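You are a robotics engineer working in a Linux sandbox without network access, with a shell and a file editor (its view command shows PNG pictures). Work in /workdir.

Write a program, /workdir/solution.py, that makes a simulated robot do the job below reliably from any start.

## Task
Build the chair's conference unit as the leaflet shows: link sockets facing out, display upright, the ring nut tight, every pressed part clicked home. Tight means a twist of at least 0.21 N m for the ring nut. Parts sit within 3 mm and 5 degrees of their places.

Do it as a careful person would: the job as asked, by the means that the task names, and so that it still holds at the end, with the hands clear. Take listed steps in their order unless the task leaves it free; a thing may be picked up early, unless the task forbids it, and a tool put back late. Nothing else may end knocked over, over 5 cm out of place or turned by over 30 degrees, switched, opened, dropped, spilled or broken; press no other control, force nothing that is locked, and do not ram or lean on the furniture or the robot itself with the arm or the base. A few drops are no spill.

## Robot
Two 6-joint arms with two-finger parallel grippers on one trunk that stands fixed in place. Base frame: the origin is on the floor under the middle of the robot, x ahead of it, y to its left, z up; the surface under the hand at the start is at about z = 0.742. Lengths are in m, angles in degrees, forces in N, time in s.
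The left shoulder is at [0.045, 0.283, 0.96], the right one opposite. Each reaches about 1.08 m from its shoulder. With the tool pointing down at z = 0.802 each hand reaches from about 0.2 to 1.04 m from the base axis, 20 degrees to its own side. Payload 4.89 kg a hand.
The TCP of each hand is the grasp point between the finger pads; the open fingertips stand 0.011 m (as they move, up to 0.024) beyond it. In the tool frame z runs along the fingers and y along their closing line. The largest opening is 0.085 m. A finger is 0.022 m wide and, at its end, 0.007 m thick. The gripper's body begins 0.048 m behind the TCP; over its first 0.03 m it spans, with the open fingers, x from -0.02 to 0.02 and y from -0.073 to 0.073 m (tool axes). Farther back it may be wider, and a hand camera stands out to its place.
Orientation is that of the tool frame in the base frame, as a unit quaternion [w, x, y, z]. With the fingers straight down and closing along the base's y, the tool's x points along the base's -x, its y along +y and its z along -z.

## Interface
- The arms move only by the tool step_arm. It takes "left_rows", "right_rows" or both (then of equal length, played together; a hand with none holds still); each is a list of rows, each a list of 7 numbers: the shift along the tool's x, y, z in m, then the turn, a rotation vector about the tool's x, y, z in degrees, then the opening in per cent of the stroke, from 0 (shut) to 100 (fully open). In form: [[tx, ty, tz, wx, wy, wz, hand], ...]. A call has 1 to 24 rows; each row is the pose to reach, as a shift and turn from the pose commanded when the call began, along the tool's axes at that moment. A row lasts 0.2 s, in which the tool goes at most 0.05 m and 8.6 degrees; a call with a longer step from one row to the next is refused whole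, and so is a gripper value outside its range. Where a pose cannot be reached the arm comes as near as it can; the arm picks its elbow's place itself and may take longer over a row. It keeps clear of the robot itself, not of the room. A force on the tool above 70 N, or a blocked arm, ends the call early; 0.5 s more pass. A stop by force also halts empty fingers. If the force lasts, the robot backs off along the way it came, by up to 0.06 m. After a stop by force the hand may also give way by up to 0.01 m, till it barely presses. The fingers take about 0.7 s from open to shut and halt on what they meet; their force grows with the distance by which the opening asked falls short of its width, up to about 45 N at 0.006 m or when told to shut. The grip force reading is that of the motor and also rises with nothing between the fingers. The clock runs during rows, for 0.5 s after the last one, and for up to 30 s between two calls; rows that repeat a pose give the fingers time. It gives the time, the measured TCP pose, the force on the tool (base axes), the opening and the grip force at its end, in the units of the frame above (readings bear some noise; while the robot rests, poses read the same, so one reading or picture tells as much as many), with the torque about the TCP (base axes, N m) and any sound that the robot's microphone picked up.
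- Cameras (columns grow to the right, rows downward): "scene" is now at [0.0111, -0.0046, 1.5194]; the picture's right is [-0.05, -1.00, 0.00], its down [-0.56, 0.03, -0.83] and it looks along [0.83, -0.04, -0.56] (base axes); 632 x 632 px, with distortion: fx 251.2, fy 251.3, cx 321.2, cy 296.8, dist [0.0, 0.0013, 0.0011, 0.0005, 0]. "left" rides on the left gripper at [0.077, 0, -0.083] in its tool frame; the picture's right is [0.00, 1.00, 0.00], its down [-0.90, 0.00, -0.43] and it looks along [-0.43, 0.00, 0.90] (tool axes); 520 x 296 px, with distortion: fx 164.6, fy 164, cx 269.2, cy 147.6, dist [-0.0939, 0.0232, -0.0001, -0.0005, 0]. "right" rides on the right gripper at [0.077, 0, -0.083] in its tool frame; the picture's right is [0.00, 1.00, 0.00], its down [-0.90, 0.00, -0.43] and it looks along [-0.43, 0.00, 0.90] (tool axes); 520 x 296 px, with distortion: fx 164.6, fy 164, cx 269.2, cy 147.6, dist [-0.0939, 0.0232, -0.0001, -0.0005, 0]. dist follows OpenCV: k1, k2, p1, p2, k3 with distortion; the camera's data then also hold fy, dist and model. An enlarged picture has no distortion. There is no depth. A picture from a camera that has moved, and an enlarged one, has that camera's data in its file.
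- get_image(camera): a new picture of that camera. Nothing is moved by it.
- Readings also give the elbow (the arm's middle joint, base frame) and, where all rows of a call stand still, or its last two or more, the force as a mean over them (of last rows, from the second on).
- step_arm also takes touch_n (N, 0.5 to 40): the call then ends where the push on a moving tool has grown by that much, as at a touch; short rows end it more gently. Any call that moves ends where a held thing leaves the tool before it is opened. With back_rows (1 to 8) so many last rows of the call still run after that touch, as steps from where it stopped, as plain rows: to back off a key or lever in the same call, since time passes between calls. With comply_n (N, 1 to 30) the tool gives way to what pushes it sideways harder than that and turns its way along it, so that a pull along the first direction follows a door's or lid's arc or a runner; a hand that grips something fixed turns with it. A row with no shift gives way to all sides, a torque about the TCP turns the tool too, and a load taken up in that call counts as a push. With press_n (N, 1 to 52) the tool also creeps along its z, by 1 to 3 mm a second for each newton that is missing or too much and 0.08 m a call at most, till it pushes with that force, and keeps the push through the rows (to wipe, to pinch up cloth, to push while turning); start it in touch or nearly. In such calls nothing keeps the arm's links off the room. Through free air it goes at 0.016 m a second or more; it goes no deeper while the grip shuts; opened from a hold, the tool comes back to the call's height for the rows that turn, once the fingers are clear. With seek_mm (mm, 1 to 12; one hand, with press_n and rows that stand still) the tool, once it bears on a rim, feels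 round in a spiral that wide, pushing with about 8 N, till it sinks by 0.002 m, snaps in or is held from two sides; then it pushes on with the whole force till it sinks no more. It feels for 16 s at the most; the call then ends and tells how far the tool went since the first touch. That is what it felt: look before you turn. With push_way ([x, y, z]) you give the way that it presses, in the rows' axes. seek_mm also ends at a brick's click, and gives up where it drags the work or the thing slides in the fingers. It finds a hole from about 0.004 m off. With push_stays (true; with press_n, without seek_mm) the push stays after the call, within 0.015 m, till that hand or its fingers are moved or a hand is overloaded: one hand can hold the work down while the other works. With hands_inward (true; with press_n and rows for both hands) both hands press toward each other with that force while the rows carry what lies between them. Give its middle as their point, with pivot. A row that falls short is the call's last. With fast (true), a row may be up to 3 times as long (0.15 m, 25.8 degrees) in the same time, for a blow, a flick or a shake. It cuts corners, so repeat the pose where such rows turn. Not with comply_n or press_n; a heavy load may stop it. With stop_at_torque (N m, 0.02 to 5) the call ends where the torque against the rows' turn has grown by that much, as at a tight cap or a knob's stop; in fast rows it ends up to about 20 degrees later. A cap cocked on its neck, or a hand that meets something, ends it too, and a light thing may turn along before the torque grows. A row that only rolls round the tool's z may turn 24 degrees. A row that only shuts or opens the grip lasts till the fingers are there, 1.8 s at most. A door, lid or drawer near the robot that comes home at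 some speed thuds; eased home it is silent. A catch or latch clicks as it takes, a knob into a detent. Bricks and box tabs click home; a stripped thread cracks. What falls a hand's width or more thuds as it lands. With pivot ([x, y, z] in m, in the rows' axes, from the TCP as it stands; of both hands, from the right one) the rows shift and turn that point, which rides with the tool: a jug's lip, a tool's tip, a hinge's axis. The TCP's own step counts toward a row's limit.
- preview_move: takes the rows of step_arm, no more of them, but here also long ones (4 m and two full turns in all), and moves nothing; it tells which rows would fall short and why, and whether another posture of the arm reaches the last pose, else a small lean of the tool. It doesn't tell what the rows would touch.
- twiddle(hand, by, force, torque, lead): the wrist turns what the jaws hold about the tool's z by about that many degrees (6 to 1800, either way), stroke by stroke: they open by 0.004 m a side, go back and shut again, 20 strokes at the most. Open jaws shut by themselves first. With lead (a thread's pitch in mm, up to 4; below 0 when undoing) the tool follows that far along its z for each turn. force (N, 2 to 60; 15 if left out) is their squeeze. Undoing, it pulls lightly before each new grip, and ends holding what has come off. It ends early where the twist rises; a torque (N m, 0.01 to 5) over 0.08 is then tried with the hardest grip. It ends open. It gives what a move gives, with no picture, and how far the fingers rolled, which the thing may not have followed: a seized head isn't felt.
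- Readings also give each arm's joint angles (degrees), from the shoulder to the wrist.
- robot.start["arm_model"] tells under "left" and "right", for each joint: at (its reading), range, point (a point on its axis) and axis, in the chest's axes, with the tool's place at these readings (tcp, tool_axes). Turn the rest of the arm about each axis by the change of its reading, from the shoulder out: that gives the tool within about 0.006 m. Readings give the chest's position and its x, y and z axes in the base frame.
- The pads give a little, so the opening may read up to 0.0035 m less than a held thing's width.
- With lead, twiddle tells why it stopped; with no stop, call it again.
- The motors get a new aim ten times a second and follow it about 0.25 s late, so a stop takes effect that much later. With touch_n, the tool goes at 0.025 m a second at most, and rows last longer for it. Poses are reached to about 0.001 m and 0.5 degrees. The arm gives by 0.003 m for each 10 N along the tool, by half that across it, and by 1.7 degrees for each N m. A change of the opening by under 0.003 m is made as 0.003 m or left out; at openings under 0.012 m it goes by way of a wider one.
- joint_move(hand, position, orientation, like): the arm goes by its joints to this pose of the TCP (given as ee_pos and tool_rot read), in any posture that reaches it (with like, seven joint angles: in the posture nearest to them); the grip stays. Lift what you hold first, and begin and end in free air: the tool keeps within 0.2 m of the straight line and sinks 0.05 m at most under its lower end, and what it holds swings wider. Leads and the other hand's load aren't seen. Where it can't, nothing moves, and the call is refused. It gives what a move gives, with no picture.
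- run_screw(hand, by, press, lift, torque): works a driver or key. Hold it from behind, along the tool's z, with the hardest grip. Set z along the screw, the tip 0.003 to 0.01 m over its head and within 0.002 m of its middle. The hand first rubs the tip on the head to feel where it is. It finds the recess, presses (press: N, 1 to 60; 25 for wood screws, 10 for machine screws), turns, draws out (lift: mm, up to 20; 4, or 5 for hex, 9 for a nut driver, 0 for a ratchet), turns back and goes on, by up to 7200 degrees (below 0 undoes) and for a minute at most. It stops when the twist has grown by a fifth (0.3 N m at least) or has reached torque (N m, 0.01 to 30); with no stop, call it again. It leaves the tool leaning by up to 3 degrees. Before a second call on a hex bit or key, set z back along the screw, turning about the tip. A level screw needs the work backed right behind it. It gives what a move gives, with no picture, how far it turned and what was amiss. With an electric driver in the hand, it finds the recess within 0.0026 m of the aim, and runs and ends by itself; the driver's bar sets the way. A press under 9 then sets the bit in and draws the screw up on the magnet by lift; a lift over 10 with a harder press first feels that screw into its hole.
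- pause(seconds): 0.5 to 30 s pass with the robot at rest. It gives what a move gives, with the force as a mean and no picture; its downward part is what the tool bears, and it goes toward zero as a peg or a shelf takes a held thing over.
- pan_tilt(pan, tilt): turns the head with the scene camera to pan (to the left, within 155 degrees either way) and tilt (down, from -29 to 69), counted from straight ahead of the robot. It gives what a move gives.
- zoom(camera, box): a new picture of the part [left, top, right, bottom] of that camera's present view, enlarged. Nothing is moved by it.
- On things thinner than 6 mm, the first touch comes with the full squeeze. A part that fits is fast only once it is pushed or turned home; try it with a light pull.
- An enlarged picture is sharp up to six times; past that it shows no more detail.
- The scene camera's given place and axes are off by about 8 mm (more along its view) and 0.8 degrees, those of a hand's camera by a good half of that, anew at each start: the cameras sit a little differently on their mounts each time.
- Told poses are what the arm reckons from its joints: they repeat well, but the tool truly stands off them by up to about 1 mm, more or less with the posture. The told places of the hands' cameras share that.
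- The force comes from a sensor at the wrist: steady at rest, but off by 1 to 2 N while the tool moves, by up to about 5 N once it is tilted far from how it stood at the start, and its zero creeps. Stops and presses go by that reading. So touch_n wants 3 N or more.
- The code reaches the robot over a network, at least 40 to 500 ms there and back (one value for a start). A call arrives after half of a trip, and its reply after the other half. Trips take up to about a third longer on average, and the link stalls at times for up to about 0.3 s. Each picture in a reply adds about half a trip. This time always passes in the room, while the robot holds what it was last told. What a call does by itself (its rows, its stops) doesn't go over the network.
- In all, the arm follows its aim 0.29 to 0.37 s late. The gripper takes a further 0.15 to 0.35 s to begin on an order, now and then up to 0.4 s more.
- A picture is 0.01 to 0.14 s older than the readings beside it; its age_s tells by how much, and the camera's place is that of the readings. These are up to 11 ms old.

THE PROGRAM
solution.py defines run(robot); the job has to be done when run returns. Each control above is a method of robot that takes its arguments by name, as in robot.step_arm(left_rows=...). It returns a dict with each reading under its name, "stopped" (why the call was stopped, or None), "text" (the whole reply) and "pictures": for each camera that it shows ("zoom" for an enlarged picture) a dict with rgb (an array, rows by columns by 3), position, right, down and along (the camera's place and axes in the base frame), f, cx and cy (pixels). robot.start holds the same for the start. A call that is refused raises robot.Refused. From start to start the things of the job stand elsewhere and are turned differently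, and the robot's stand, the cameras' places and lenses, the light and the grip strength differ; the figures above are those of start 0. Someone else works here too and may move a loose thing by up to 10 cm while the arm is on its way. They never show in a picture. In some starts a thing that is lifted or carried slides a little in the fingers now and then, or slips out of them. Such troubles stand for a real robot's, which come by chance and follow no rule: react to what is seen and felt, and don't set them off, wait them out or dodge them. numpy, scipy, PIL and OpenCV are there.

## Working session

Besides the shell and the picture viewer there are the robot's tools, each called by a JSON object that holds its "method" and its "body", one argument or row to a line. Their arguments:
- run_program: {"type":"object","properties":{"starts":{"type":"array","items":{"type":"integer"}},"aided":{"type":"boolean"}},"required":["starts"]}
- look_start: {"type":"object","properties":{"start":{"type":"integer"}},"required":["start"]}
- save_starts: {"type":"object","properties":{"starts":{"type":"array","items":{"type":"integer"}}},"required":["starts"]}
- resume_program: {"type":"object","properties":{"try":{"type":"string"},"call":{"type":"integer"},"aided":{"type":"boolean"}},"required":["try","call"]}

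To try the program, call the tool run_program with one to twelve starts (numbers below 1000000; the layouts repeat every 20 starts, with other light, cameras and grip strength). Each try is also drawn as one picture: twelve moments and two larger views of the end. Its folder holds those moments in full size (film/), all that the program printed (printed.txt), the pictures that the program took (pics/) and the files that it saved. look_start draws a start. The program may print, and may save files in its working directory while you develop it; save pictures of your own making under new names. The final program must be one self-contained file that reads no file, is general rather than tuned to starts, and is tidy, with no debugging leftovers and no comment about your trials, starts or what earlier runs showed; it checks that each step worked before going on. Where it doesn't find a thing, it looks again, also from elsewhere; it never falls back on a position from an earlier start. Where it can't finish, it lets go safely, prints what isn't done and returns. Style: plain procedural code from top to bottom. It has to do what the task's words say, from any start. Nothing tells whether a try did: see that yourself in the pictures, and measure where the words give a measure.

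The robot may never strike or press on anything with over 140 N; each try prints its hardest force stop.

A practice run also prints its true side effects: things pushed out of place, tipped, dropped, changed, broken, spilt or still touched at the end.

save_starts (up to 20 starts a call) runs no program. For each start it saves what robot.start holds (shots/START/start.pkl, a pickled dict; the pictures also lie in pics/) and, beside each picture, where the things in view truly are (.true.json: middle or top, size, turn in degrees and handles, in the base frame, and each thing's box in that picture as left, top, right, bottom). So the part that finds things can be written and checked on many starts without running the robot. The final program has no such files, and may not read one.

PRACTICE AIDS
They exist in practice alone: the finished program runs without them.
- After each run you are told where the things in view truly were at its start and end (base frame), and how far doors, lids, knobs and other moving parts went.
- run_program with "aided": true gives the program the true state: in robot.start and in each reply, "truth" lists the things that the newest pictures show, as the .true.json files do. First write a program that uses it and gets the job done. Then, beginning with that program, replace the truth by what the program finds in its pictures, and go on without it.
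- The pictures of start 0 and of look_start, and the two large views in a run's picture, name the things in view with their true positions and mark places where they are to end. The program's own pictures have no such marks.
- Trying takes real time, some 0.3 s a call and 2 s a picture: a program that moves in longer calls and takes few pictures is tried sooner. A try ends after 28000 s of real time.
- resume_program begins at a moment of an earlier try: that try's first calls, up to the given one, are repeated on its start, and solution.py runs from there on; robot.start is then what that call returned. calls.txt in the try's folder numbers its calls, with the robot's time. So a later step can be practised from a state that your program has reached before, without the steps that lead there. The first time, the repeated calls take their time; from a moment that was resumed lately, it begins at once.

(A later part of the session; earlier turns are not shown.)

```bash
cd /workdir && ls && ls src dev && wc -l src/* && cat src/a_head* src/b_shapes* src/c_model*
```

```text
__pycache__
dev
old
pics
runs
shots
solution.py
src
start0
dev:
base0.py
bias.py
dbg.py
ds.py
e1.py
ed.py
geo.py
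ik_test.py
lay.py
mk.sh
mont.py
mounts.pkl
off.py
plans20.pkl
plans30.pkl
reachall.py
rect.py
shellfit.pkl
show.py
t1.py
t10.py
t11.py
t12.py
t13.py
t14.py
t15.py
t2.py
t3.py
t4.py
t5.py
t6.py
t7.py
t8.py
t9.py
tr.sh
where.pkl
x1.py
x2.py
x3.py
x4.py
x5.py
x_common.py
x_ops.py

src:
a_head.py
b_shapes.py
c_model.py
d_arm.py
e_eye.py
f_find.py
g_look.py
h_plan.py
i_hand.py
j_main.py
   68 src/a_head.py
   96 src/b_shapes.py
   92 src/c_model.py
  168 src/d_arm.py
  176 src/e_eye.py
  142 src/f_find.py
  148 src/g_look.py
  119 src/h_plan.py
  258 src/i_hand.py
   80 src/j_main.py
 1347 total
"""Builds the chair's conference unit in the order of its leaflet.

Lengths are in mm, angles in degrees, poses are 4 x 4 matrices in the base frame.
A part's own frame has its origin under its middle, x to the unit's right, y to its rear, z up.
"""
import cv2
import numpy as np
from scipy.optimize import least_squares
from scipy.spatial.transform import Rotation

HANDS = ("left", "right")
UP = np.array([0.0, 0.0, 1.0])
state = {}


class Trouble(Exception):
    """A step did not work out."""


# ---------------------------------------------------------------- poses

def shift(x=0.0, y=0.0, z=0.0):
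    pose = np.eye(4)
    pose[:3, 3] = x, y, z
    return pose


def turn(x=0.0, y=0.0, z=0.0):
    pose = np.eye(4)
    pose[:3, :3] = Rotation.from_rotvec([x, y, z], degrees=True).as_matrix()
    return pose


def twist(six):
    return shift(*six[:3]) @ turn(*six[3:])


def between(a, b):
    """Shift and turn that lead from pose a to pose b, along a's axes."""
    step = np.linalg.inv(a) @ b
    return np.r_[step[:3, 3], Rotation.from_matrix(step[:3, :3]).as_rotvec(degrees=True)]


def carry(pose, points):
    return np.asarray(points, float) @ pose[:3, :3].T + pose[:3, 3]


def local(pose, points):
    return (np.asarray(points, float) - pose[:3, 3]) @ pose[:3, :3]


def yaw_of(pose):
    return np.degrees(np.arctan2(pose[1, 0], pose[0, 0]))


def lean_of(pose):
    return np.degrees(np.arccos(np.clip(pose[2, 2], -1, 1)))


def upright(x, y, yaw):
    return shift(x, y, state["table"]) @ turn(z=yaw)


def pointing(heading, pitch):
    """Tool axes with the fingers down, swung by pitch toward the heading; the camera is behind."""
    return turn(z=heading) @ turn(y=180 - pitch)


# ---------------------------------------------------------------- the parts

def box(x, y, wide, deep, corner=0.0):
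    return x, y, wide, deep, corner


def disc(x, y, across):
    return x, y, across, across, across / 2


def shrunk(shape, by):
    x, y, wide, deep, corner = shape
    return x, y, wide - 2 * by, deep - 2 * by, max(corner - by, 0)


def loft(levels, holes=(), faint=()):
    """A solid through shapes at rising heights; at the faint heights no edge shows in pictures."""
    return {"z": np.array([z for z, _ in levels], float), "shapes": np.array([shape for _, shape in levels], float),
            "shown": [z not in faint for z, _ in levels], "holes": holes}


def slab(low, high, shape, bevel=0.0, holes=(), faint=()):
    top = [(high - abs(bevel), shape), (high, shrunk(shape, bevel))] if bevel else [(high, shape)]
    return loft([(low, shape)] + top, holes, faint)


def turned(profile, holes=(), faint=()):
    return loft([(z, disc(0, 0, across)) for z, across in profile], holes, faint)


def frame(x, y, wide, deep, high):
    return slab(6, high, box(x, y, wide + 5.3, deep + 5.3), holes=[slab(6, high, box(x, y, wide, deep))])


SHAPES = {
    "shell": [loft([(0, box(0, -16.5, 200, 163)), (7, box(0, -17, 200, 164)), (33.6, box(0, 0, 200, 129.6))], faint=(7,),
                   holes=[slab(6, 33.6, box(0, 0, 192.2, 122.2)),
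                          *[slab(12, 33.6, box(x, 63, 22, 6), faint=(12, 33.6)) for x in (-6, 32)]]),
              slab(6, 14, disc(-58, 16, 36.2), holes=[slab(6, 14, disc(-58, 16, 29), -1.4)]),
              frame(-52, -38, 51, 27, 11), frame(-6, 49.4, 23.1, 23.1, 12), frame(32, 49.4, 23.1, 23.1, 12),
              *[slab(6, 12.7, disc(x, y, 8.8)) for x, y in ((-2, 15), (58, 15), (82, -49), (-2, -49), (82, -8))],
              slab(6, 34, disc(74, 44, 22)),
              slab(34, 53, disc(74, 44, 17.6), 1.2, [slab(35, 53, disc(74, 44, 12.4), faint=(35,))], faint=(34,))],
    "driver": [turned([(0, 27), (12, 27), (20, 45.8), (29, 45.8), (30.1, 43.6), (30.2, 40)], faint=(12, 20, 29, 30.1, 30.2),
                      holes=[turned([(23, 14), (30.2, 39)], faint=(30.2,))])],
    "ballast": [loft([(0, box(0, 0, 46, 24, 0.5)), (1, box(0, 0, 48, 26, 1.5)), (21, box(0, 0, 48, 26, 1.5)),
                      (22, box(0, 0, 46, 24, 0.5))])],
    "socket": [slab(0, 20.3, box(0, 0, 21.7, 21.7)), slab(7.5, 20, box(0, 13.5, 17.8, 5))],
    "board": [slab(0, 2, box(0, 0, 100, 80, 2), 0, [slab(0, 2, disc(x, y, 6), faint=(0,)) for x, y in ((-42, -32), (42, 9))],
                   faint=(0,)),
              slab(2, 11.1, box(0, 21, 40, 18)), slab(11.1, 17.3, box(0, 21, 28, 6), 0.7),
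              slab(2, 3, box(-8, -14, 17.4, 17.4), faint=(2,)), slab(2, 3, box(-34, -6, 8.4, 14.3), faint=(2,)),
              slab(2, 4.5, box(26, -22, 23.6, 17.4)),
              *[slab(2, 8, disc(x, y, 6)) for x, y in ((-30, 20), (-38, 14), (34, 30))]],
    "display": [slab(0, 14, box(0, 0, 76, 42, 2), 0.6), slab(14, 14.02, box(0, 14, 68, 6), faint=(14,))],
    "cover": [slab(5, 12, box(0, 0, 199.3, 129.5, 2), faint=(5,),
                   holes=[slab(5, 12, shape, faint=(5,)) for shape in (disc(-58, 16, 50.2), box(40, 4, 79.2, 45.2, 1), disc(74, 44, 20))]),
              *[slab(12, 17.6, disc(x, -41, 7.8)) for x in (-80, -52, -24)],
              slab(12, 17.6, box(14, -41, 12.2, 7.2)), slab(12, 17.6, box(64, -41, 32, 7.2)),
              slab(12, 20.5, disc(-8, 46, 4.8))],
    "grille": [turned([(0, 48), (5, 48)], faint=(5,)), slab(5, 14, disc(0, 0, 54.7), 1.5), turned([(14, 48.6), (14.3, 48.6)], faint=(14,))],
    "nut": [slab(0, 10, disc(0, 0, 29.4), holes=[slab(0, 10, disc(0, 0, 19))])],
    "knob": [slab(0, 15, disc(0, 0, 20), 1.1)],
    "red key": [slab(0, 12, box(0, 0, 44, 18, 2), 1.2)],
    "blue key": [slab(0, 12, box(0, 0, 24, 18, 2), 1.2)],
    "orange key": [slab(0, 12, disc(0, 0, 16.9), 1.2)],
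    "yellow key": [slab(0, 12, disc(0, 0, 16.9), 1.2)],
    "green key": [slab(0, 12, disc(0, 0, 16.9), 1.2)],
    "gooseneck": [turned([(0, 9.6), (1.1, 11.8), (12, 11.8)], faint=(12,)), turned([(12, 20.4), (42, 20), (56, 10)], faint=(42,)),
                  turned([(56, 8), (216, 7.6)], faint=(56,)), turned([(216, 9), (224, 18), (234, 16)], faint=(216, 224)),
                  turned([(234, 14.9), (260, 14.9), (262, 11)], faint=(234, 260))],
    "foam": [turned([(0, 26), (29, 26), (34, 24), (38.2, 18.4), (41, 10), (42, 1)], faint=(29, 34, 38.2, 41, 42))],
    "leaflet": [loft([(0, box(0, 65, 424, 190)), (264, box(0, 119, 424, 4))])],
}
# The parts in the leaflet's order, with their seats in the shell's frame.
SEATS = {
    "driver": (-58, 16, 6), "ballast": (-52, -38, 6), "socket 1": (-6, 49.4, 6), "socket 2": (32, 49.4, 6),
    "board": (40, -17, 13), "display": (40, 4, 25), "cover": (0, 0, 29), "grille": (-58, 16, 37), "nut": (74, 44, 42),
    "knob": (-8, 46, 42.5), "red key": (64, -41, 42.5), "blue key": (14, -41, 42.5), "orange key": (-24, -41, 42.5),
    "yellow key": (-52, -41, 42.5), "green key": (-80, -41, 42.5), "gooseneck": (74, 44, 41), "foam": (74, 44, 274.5),
}
ROUND = ("driver", "grille", "nut", "knob", "orange key", "yellow key", "green key", "foam")
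ANY_WAY = ROUND + ("gooseneck",)
TWO_WAY = ("ballast", "red key", "blue key")
LYING = shift(z=9.3) @ turn(y=90.4) @ shift(z=-131) @ turn(z=-90)


def kind(name):
    return name.rstrip(" 12")


def resting(name):
    """A part's pose as it lies on the table, counted from the table's point under its middle."""
    return LYING if name == "gooseneck" else np.eye(4)


# ---------------------------------------------------------------- outlines of solids

def outside(solid, points):
    """Signed distance from a solid's side wall, at each point's height."""
    x, y, wide, deep, corner = (np.interp(points[..., 2], solid["z"], column) if np.ptp(column) else column[0]
                                for column in solid["shapes"].T)
    dx = np.abs(points[..., 0] - x) - wide / 2 + corner
    dy = np.abs(points[..., 1] - y) - deep / 2 + corner
    return np.hypot(np.maximum(dx, 0), np.maximum(dy, 0)) + np.minimum(np.maximum(dx, dy), 0) - corner


def depth_in(solid, points):
    """How deep points lie inside a solid; below zero it is about their distance from it."""
    z = points[..., 2]
    depth = np.minimum(-outside(solid, points), np.minimum(solid["z"][-1] - z, z - solid["z"][0]))
    for hole in solid["holes"]:
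        depth = np.minimum(depth, np.maximum(outside(hole, points), hole["z"][0] - z - 1))
    return depth


def border(z, shape, angles):
    """The points of a shape's border at which it faces in the given directions."""
    x, y, wide, deep, corner = shape
    way = np.c_[np.cos(angles), np.sin(angles)]
    return np.c_[[x, y] + np.sign(way) * [wide / 2 - corner, deep / 2 - corner] + corner * way, np.full(len(way), z)]


def rim(z, shape):
    """Points and tangents along a shape's border."""
    x, y, wide, deep, corner = shape
    if max(wide, deep) < 2 * corner + 0.01:
        angles = np.linspace(0, 2 * np.pi, int(np.clip(1.5 * wide, 20, 60)), endpoint=False)
        return np.c_[border(z, shape, angles), -np.sin(angles), np.cos(angles), 0 * angles]
    found = []
    for nx, ny in ((1, 0), (0, 1), (-1, 0), (0, -1)):
        half = (deep if nx else wide) / 2 - corner - 0.7
        for along in np.linspace(-half, half, int(np.clip(3 * np.sqrt(abs(half)), 4, 30))):
            found.append([x + nx * wide / 2 - ny * along, y + ny * deep / 2 + nx * along, z, -ny, nx, 0])
    return np.array(found)


def flanks(solid, eye):
    """Points and tangents on the lines where a solid's side wall turns away from the eye."""
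    angles = np.radians(np.arange(1, 360, 2))
    about = np.c_[-np.sin(angles), np.cos(angles), 0 * angles]
    borders = [border(z, shape, angles) for z, shape in zip(solid["z"], solid["shapes"])]
    found, below = [], None
    for lower, upper, shown in zip(borders, borders[1:], solid["shown"]):
        facing = (np.cross(about, upper - lower) * (eye - lower)).sum(axis=1) > 0
        for i in np.flatnonzero(facing != np.roll(facing, 1)):
            length = np.linalg.norm(upper[i] - lower[i])
            way = (upper[i] - lower[i]) / length
            found += [[*(lower[i] + along * way), *way] for along in np.arange(1.5, length - 1, max(2, length / 30))]
        if below is not None and not shown:
            found += list(np.c_[lower, about][facing != below][2::5])
        below = facing
    return np.array(found).reshape(-1, 6)


def edges(solids, eye):
    """Points and tangents on the edges of the solids, hidden or not."""
    found = []
    for solid in solids:
        lines = np.vstack([flanks(solid, eye)] + [rim(z, shape) for piece in (solid, *solid["holes"]) for z, shape, shown
                                                  in zip(piece["z"], piece["shapes"], piece["shown"]) if shown])
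        found.append(lines[depth_in(solid, lines[:, :3]) > -0.3])
    return np.vstack(found)


def in_sight(solids, points, eye):
    """Which points the eye sees past the solids, all in the solids' frame."""
    ray = eye - points
    ray /= np.linalg.norm(ray, axis=1, keepdims=True)
    path = points[:, None] + np.r_[0.3:3:0.4, 3:20:1.0, 20:90:2.0][:, None] * ray[:, None]
    seen = np.ones(len(points), bool)
    for solid in solids:
        corners = hull_points([solid])
        near = np.nonzero(((path > corners.min(axis=0) - 1) & (path < corners.max(axis=0) + 1)).all(axis=2))
        seen[near[0][depth_in(solid, path[near]) > 0.04]] = False
    return seen


def hull_points(solids):
    angles = np.radians(np.arange(7.5, 360, 15))
    return np.vstack([border(z, shape, angles) for solid in solids for z, shape in zip(solid["z"], solid["shapes"])])


def moved(solids, x, y, z):
    return [dict(solid, z=solid["z"] + z, shapes=solid["shapes"] + [x, y, 0, 0, 0], holes=moved(solid["holes"], x, y, z))
            for solid in solids]
```

```bash
cd /workdir && cat src/d_arm* src/e_eye*
```

```text
# ---------------------------------------------------------------- the arms

STROKE = 85.0
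CAMERA = np.array([[0, -0.9025, -0.4307, 77], [1, 0, 0, 0], [0, -0.4307, 0.9025, -83], [0, 0, 0, 1]])
ARM_SPAN = 808.0


def call(control, **arguments):
    reply = getattr(state["robot"], control)(**arguments)
    state["last"].update(reply)
    sounds = " ".join(line for line in reply["text"].splitlines() if line.startswith("heard"))
    state["clicked"] |= "snap" in sounds or "click" in sounds
    if sounds or reply["stopped"]: log("!", sounds, reply["stopped"])  #dbg
    return reply


def tool(hand):
    w, x, y, z = state["last"][hand + "_tool_rot"]
    pose = shift(*(1000 * np.array(state["last"][hand + "_ee_pos"])))
    pose[:3, :3] = Rotation.from_quat([x, y, z, w]).as_matrix()
    return pose


def gap(hand):
    return 1000 * state["last"][hand + "_gripper_width"]


def force(hand):
    return np.array(state["last"][hand + "_ft_force"])


def tip_length(opening):
    """How far the fingertips stand beyond the TCP: they swing forward as they close."""
    return np.sqrt(57.5 ** 2 - (opening / 2 - 5.6) ** 2) - 33.1


def posture(hand, pose):
    """Distance from shoulder to wrist, and the last joint's angle, with the tool at that pose."""
    side = 1 if hand == "left" else -1
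    wrist = carry(pose, [0, 0, -242]) - state["shoulder"][hand]
    azimuth = np.arctan2(wrist[1], wrist[0]) + side * np.arcsin(min(1, 134 / np.hypot(wrist[0], wrist[1])))
    ahead = np.array([np.cos(azimuth), np.sin(azimuth), 0])
    link = np.cross(pose[:3, 2], np.cross(UP, ahead))
    link /= np.linalg.norm(link)
    wrist -= 100 * link
    roll = np.arctan2(np.cross(pose[:3, 0], link) @ pose[:3, 2], -link @ pose[:3, 0])
    return np.hypot(wrist @ ahead, wrist[2]), np.degrees(roll)


def strain(hand, pose):
    """How awkward a pose is for the arm; infinite where it is out of reach."""
    span, roll = posture(hand, pose)
    if not 330 < span < ARM_SPAN or abs(roll) > 135:
        return np.inf
    return max(0, span - 765) / 15 + (roll / 70) ** 2


def drawn_in(hand, pose):
    """The pose, shifted toward the shoulder until the arm reaches it."""
    inward = np.r_[(state["shoulder"][hand] - pose[:3, 3])[:2], 0]
    while posture(hand, pose)[0] > ARM_SPAN:
        pose = shift(*(3 * inward / np.linalg.norm(inward))) @ pose
    return pose


def azimuth_to(hand, point):
    way = point[:2] - state["shoulder"][hand][:2]
    return np.degrees(np.arctan2(way[1], way[0]))


def play(hand, poses, **options):
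    """Runs one row for each pose, and keeps track of the pose that is commanded."""
    percent = float(np.clip(100 * state["opening"][hand] / STROKE, 0, 100))
    steps = [between(state["aim"][hand], pose) / [1000, 1000, 1000, 1, 1, 1] for pose in poses]
    reply = call("step_arm", **{hand + "_rows": [step.tolist() + [percent] for step in steps]}, **options)
    state["aim"][hand] = tool(hand) if reply["stopped"] else poses[-1]
    return reply


def move(hand, *goals, pace=45.0, settle=0, **options):
    """Takes the tool through the goals in straight lines, pace mm a row."""
    path, here = [], state["aim"][hand]
    for goal in goals:
        step = between(here, goal)
        count = int(max(1, np.ceil(np.linalg.norm(step[:3]) / pace), np.ceil(np.linalg.norm(step[3:]) / 8)))
        path += [here @ twist(step * (k + 1) / count) for k in range(count)]
        here = goal
    path += [here] * settle
    for first in range(0, len(path), 24):
        stopped = play(hand, path[first:first + 24], **options)["stopped"]
        if stopped:
            raise Trouble(f"the {hand} arm was stopped: {stopped}")


def arrive(hand, *goals, pace=45.0):
    """A move that ends at rest in free air, where the force reading is zeroed."""
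    move(hand, *goals, pace=pace, settle=3)
    error = between(state["aim"][hand], tool(hand))
    if np.abs(error).max() > 2:
        log("off aim", error)  #dbg
        state["aim"][hand] = tool(hand)
        move(hand, goals[-1], settle=3)
        error = between(state["aim"][hand], tool(hand))
    if np.abs(error).max() > 3:
        state["aim"][hand] = tool(hand)
        raise Trouble(f"the {hand} arm fell short")
    state["aim"][hand] = state["aim"][hand] @ twist(0.3 * error)
    state["tare"] = force(hand)


def raised(hand, pose):
    """The pose, lifted to where the hand and its load pass over everything on the mat."""
    level = state["table"] + (365 if "gooseneck" in state["built"] else 108)
    return drawn_in(hand, shift(z=max(0, level - pose[2, 3])) @ pose)


def rise(hand):
    here = state["aim"][hand]
    lift = (raised(hand, here) - here)[2, 3]
    if lift > 3:
        move(hand, shift(z=min(lift / 2, 25)) @ here, raised(hand, here), pace=25)


def travel(hand, goal):
    """Goes up, across by way of a point between that is nearer to the robot, and down to the goal."""
    rise(hand)
    here, there = state["aim"][hand], raised(hand, goal)
    (x0, y0, z0), (x1, y1, z1) = here[:3, 3], there[:3, 3]
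    headings = []
    for pose in (here, there):
        ahead = azimuth_to(hand, pose[:3, 3])
        headings.append(ahead + (np.degrees(np.arctan2(-pose[0, 1], pose[1, 1])) - ahead + 180) % 360 - 180)
    start, end = turn(z=-headings[0]) @ here, turn(z=-headings[1]) @ there
    halfway = turn(z=np.mean(headings)) @ start @ twist(between(start, end) / 2)
    halfway[:3, 3] = (x0 + x1) / 2 - 0.1 * abs(y1 - y0), (y0 + y1) / 2, max(z0, z1)
    arrive(hand, drawn_in(hand, halfway), there, there, drawn_in(hand, goal))


def park(hand):
    """Takes an arm out to its side, clear of the other one and of the head's view."""
    side = 1 if hand == "left" else -1
    place = shift(380, side * 640, 1030) @ pointing(side * 30, 0)
    if np.linalg.norm(between(place, state["aim"][hand])) > 10:
        travel(hand, place)


def use(hand):
    park("left" if hand == "right" else "right")
    state["hand"], state["table"] = hand, state["heights"].get(hand, state["table"])


def grip(hand, opening):
    state["opening"][hand] = opening
    play(hand, [state["aim"][hand]] * 2)


def gripper_solids(opening):
    """Fingers, linkage, body and camera as slabs in the tool's frame."""
    tip, inner = tip_length(opening), opening / 2
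    solids = [slab(-110, -48, box(0, 0, 76, 76, 30)), slab(-101, -65, box(77, 0, 40, 32))]
    for side in (-1, 1):
        solids += [slab(tip - 38, tip, box(0, side * (inner + 4), 22.5, 8)),
                   slab(tip - 45, tip - 18, box(0, side * (inner + 8), 28, 14)),
                   slab(tip - 100, tip - 38, box(0, side * (inner + 12), 40, 24)),
                   slab(tip - 100, tip - 44, box(0, side * (inner + 28), 28, 18))]
    return solids


# ---------------------------------------------------------------- pictures and fitting

def raw_pixels(hand, points):
    """Where points fall in a hand camera's whole, distorted picture."""
    lens = state["lens"][hand]
    seen = local(tool(hand) @ CAMERA @ state["mount"][hand], points)
    flat = seen[:, :2] / np.maximum(seen[:, 2:], 20)
    square = np.minimum((flat ** 2).sum(axis=1, keepdims=True), 4)
    return flat * (1 + lens["dist"][0] * square + lens["dist"][1] * square ** 2) * lens["f"] + [lens["cx"], lens["cy"]]


def snap(hand, points, margin):
    """An enlarged picture from a hand's camera that takes in the points and a margin around them."""
    points = (points[:, None] + margin * np.vstack([np.eye(3), -np.eye(3)])).reshape(-1, 3)
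    size = np.array(state["lens"][hand]["rgb"].shape[1::-1], float)
    pixels = np.clip(raw_pixels(hand, points), 0, size)
    half = np.clip((np.ptp(pixels, axis=0) / size).max(), 1 / 6, 1) * size / 2
    middle = np.clip((pixels.min(axis=0) + pixels.max(axis=0)) / 2, half, size - half)
    view = view_of(hand, enlarged(hand, np.r_[middle - half, middle + half]))
    for solid in gripper_solids(gap(hand)):
        if solid["shapes"][0, 0] == 0:
            hide(view, carry(view["tool"], hull_points([solid])))
    return view


def enlarged(camera, window):
    return call("zoom", camera=camera, box=[float(v) for v in window])["pictures"]["zoom"]


def view_of(camera, picture):
    """A picture with its camera's data, a mask of what is open to view, and the solids that screen other things."""
    told = shift(*(1000 * np.array(picture["position"])))
    told[:3, :3] = Rotation.from_matrix(np.c_[picture["right"], picture["down"], picture["along"]]).as_matrix()
    return {"camera": camera, "told": told, "tool": told @ np.linalg.inv(CAMERA), "f": picture["f"],
            "centre": np.array([picture["cx"], picture["cy"]]), "rgb": picture["rgb"],
            "smooth": cv2.GaussianBlur(picture["rgb"].astype(np.float32), (0, 0), 0.7),
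            "open": np.pad(np.ones(np.subtract(picture["rgb"].shape[:2], 4), np.uint8), 2), "screens": []}


def eye(view):
    return view["told"] @ state["mount"][view["camera"]]


def project(view, points):
    seen = local(eye(view), points)
    return seen[..., :2] / np.maximum(seen[..., 2:], 5) * view["f"] + view["centre"]


def hide(view, points):
    """Marks the part of a picture that the convex hull of the points covers."""
    hull = cv2.convexHull(np.clip(project(view, points), -20000, 20000).astype(np.int32))
    cv2.fillConvexPoly(view["open"], hull, 0)


def pixel_values(image, pixels):
    """The image at the nearest pixels; zero outside it."""
    u, v = np.rint(pixels[..., 0]).astype(int), np.rint(pixels[..., 1]).astype(int)
    inside = (u >= 2) & (v >= 2) & (u < image.shape[1] - 2) & (v < image.shape[0] - 2)
    values = image[np.where(inside, v, 0), np.where(inside, u, 0)]
    values[~inside] = 0
    return values


def linearise(view, pose, points, tangents):
    """Pixels and normals of edge points, and how the pixels follow the part's pose."""
    relative = np.linalg.inv(eye(view)) @ pose
    seen = carry(relative, points)
    depth = np.maximum(seen[:, 2], 5)
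    lens = np.zeros((len(seen), 2, 3))
    lens[:, 0, 0] = lens[:, 1, 1] = 1
    lens[:, :, 2] = -seen[:, :2] / depth[:, None]
    lens *= view["f"] / depth[:, None, None]
    in_part = lens @ relative[:3, :3]
    follow = np.concatenate([in_part, np.radians(np.cross(points[:, None], in_part))], axis=2)
    along = np.einsum("nij,nj->ni", in_part, tangents)
    along /= np.linalg.norm(along, axis=1, keepdims=True) + 1e-9
    return seen[:, :2] / depth[:, None] * view["f"] + view["centre"], np.c_[along[:, 1], -along[:, 0]], follow


def visible_edges(solids, pose, view):
    """Points and tangents, in the solids' frame, on the edges that the picture can show."""
    camera = eye(view)[:3, 3]
    lines = edges(solids, local(pose, camera))
    lines = lines[pixel_values(view["open"], project(view, carry(pose, lines[:, :3]))) > 0]
    for screen, place in [(solids, pose)] + view["screens"]:
        lines = lines[in_sight(screen, local(place, carry(pose, lines[:, :3])), local(place, camera))]
    return lines[:, :3], lines[:, 3:]


def edge_maps(view, blur):
    """For eight directions, how plainly an edge runs near each pixel, between 0 and 1."""
    blur = float(np.clip(round(blur), 1, 8))
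    if ("edges", blur) not in view:
        dx, dy = (cv2.Sobel(view["smooth"], cv2.CV_32F, *axis, scale=1 / 8) for axis in ((1, 0), (0, 1)))
        strongest = (dx ** 2 + dy ** 2).argmax(axis=2)[..., None]
        dx, dy = (np.take_along_axis(d, strongest, axis=2)[..., 0] for d in (dx, dy))
        power = dx ** 2 + dy ** 2
        maps = []
        for angle in np.arange(8) * np.pi / 8:
            agree = ((dx * np.cos(angle) + dy * np.sin(angle)) ** 2 / (power + 1e-6)) ** 4
            plain = (agree * power / (power + 16)).astype(np.float32) * view["open"]
            maps.append(cv2.GaussianBlur(plain, (0, 0), blur * 0.7))
        view["edges", blur] = np.dstack(maps)
    return view["edges", blur]


def sweep(solids, pose, view, spans, step, yaws=(0,)):
    """Tries a grid of shifts, and turns about the vertical; gives the pose whose edges match best."""
    axes = [np.arange(-(span // step), span // step + 1) * step for span in spans]
    grid = np.stack(np.meshgrid(*axes), axis=-1).reshape(-1, 3)
    middle = carry(pose, hull_points(solids).mean(axis=0))
    best = (0.0, pose)
    for yaw in yaws:
        spun = shift(*middle) @ turn(z=yaw) @ shift(*-middle) @ pose
        points, tangents = visible_edges(solids, spun, view)
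        if len(points) < 12:
            continue
        keep = np.linspace(0, len(points) - 1, min(len(points), 250)).astype(int)
        points, tangents = points[keep], tangents[keep]
        _, normals, follow = linearise(view, spun, points, tangents)
        maps = edge_maps(view, 0.6 * step * np.median(np.linalg.norm(follow[:, :, :3], axis=(1, 2))) / 1.4)
        bins = np.rint(np.arctan2(normals[:, 1], normals[:, 0]) * 8 / np.pi).astype(int) % 8
        pixels = np.rint(project(view, carry(spun, points) + grid[:, None])).astype(int)
        u, v = np.clip(pixels[..., 0], 0, maps.shape[1] - 1), np.clip(pixels[..., 1], 0, maps.shape[0] - 1)
        scores = (maps[v, u, bins] * (u == pixels[..., 0]) * (v == pixels[..., 1])).mean(axis=1)
        if scores.max() > best[0]:
            best = (scores.max(), shift(*grid[scores.argmax()]) @ spun)
    return best[1]


def nearest_edges(view, pixels, normals, reach):
    """Distance along each normal to the likeliest edge within reach, and that edge's contrast."""
    steps = np.arange(-reach - 1, reach + 1.01, 0.5)
    line = pixels[:, None] + steps[:, None] * normals[:, None]
    side = np.c_[-normals[:, 1], normals[:, 0]][:, None]
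    colours = sum(cv2.remap(view["smooth"], (line + k * side).astype(np.float32), None, cv2.INTER_LINEAR,
                            borderMode=cv2.BORDER_REPLICATE) for k in (-1.5, 0, 1.5)) / 3
    slope = np.linalg.norm(colours[:, 2:] - colours[:, :-2], axis=2)
    before, here, after, steps = slope[:, :-2], slope[:, 1:-1], slope[:, 2:], steps[2:-2]
    merit = np.where((here >= after) & (here > before), np.sqrt(here) * np.exp(-(steps / reach) ** 2), 0)
    row, best = np.arange(len(pixels)), merit.argmax(axis=1)
    before, here, after = before[row, best], here[row, best], after[row, best]
    distance = steps[best] + 0.25 * (before - after) / np.minimum(before - 2 * here + after, -1e-6)
    contrast = np.where(merit.max(axis=1) > 0, here, 0)
    return np.where(contrast > 3, distance, reach), np.where(contrast > 3, contrast, 0)


def fit(solids, pose, view, slack, reaches=(6, 4, 3, 2, 2)):
    """Refines a pose until the solids' edges lie on those in the picture.

    slack tells how far each of the six freedoms may be expected to change, reaches how many pixels
    far each round seeks. Gives the pose and the share of the edges that were found.
    """
    start, slack = pose, np.maximum(slack, 1e-4)
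    points, tangents = visible_edges(solids, pose, view)
    if len(points) < 12:
        return pose, 0.0
    for reach in reaches:
        pixels, normals, follow = linearise(view, pose, points, tangents)
        distances, contrasts = nearest_edges(view, pixels, normals, reach)
        rows = np.einsum("ni,nij->nj", normals, follow)
        change = robust_step(rows, distances, contrasts, reach, between(start, pose), slack)
        pose = pose @ twist(change)
    return pose, float(np.mean((np.abs(distances - rows @ change) < 1.2) & (contrasts > 0)))


def robust_step(rows, distances, contrasts, reach, so_far, slack):
    """The least-squares change that heeds the slack and plays down stray edges."""
    change = np.zeros(rows.shape[1])
    for _ in range(6):
        weights = 0.2 * np.minimum(1, contrasts / 15) ** 2 / (1 + ((distances - rows @ change) / (0.3 * reach)) ** 2)
        change = np.linalg.solve(rows.T @ (rows * weights[:, None]) + np.diag(slack ** -2.0),
                                 rows.T @ (weights * distances) - so_far / slack ** 2)
    return change
```

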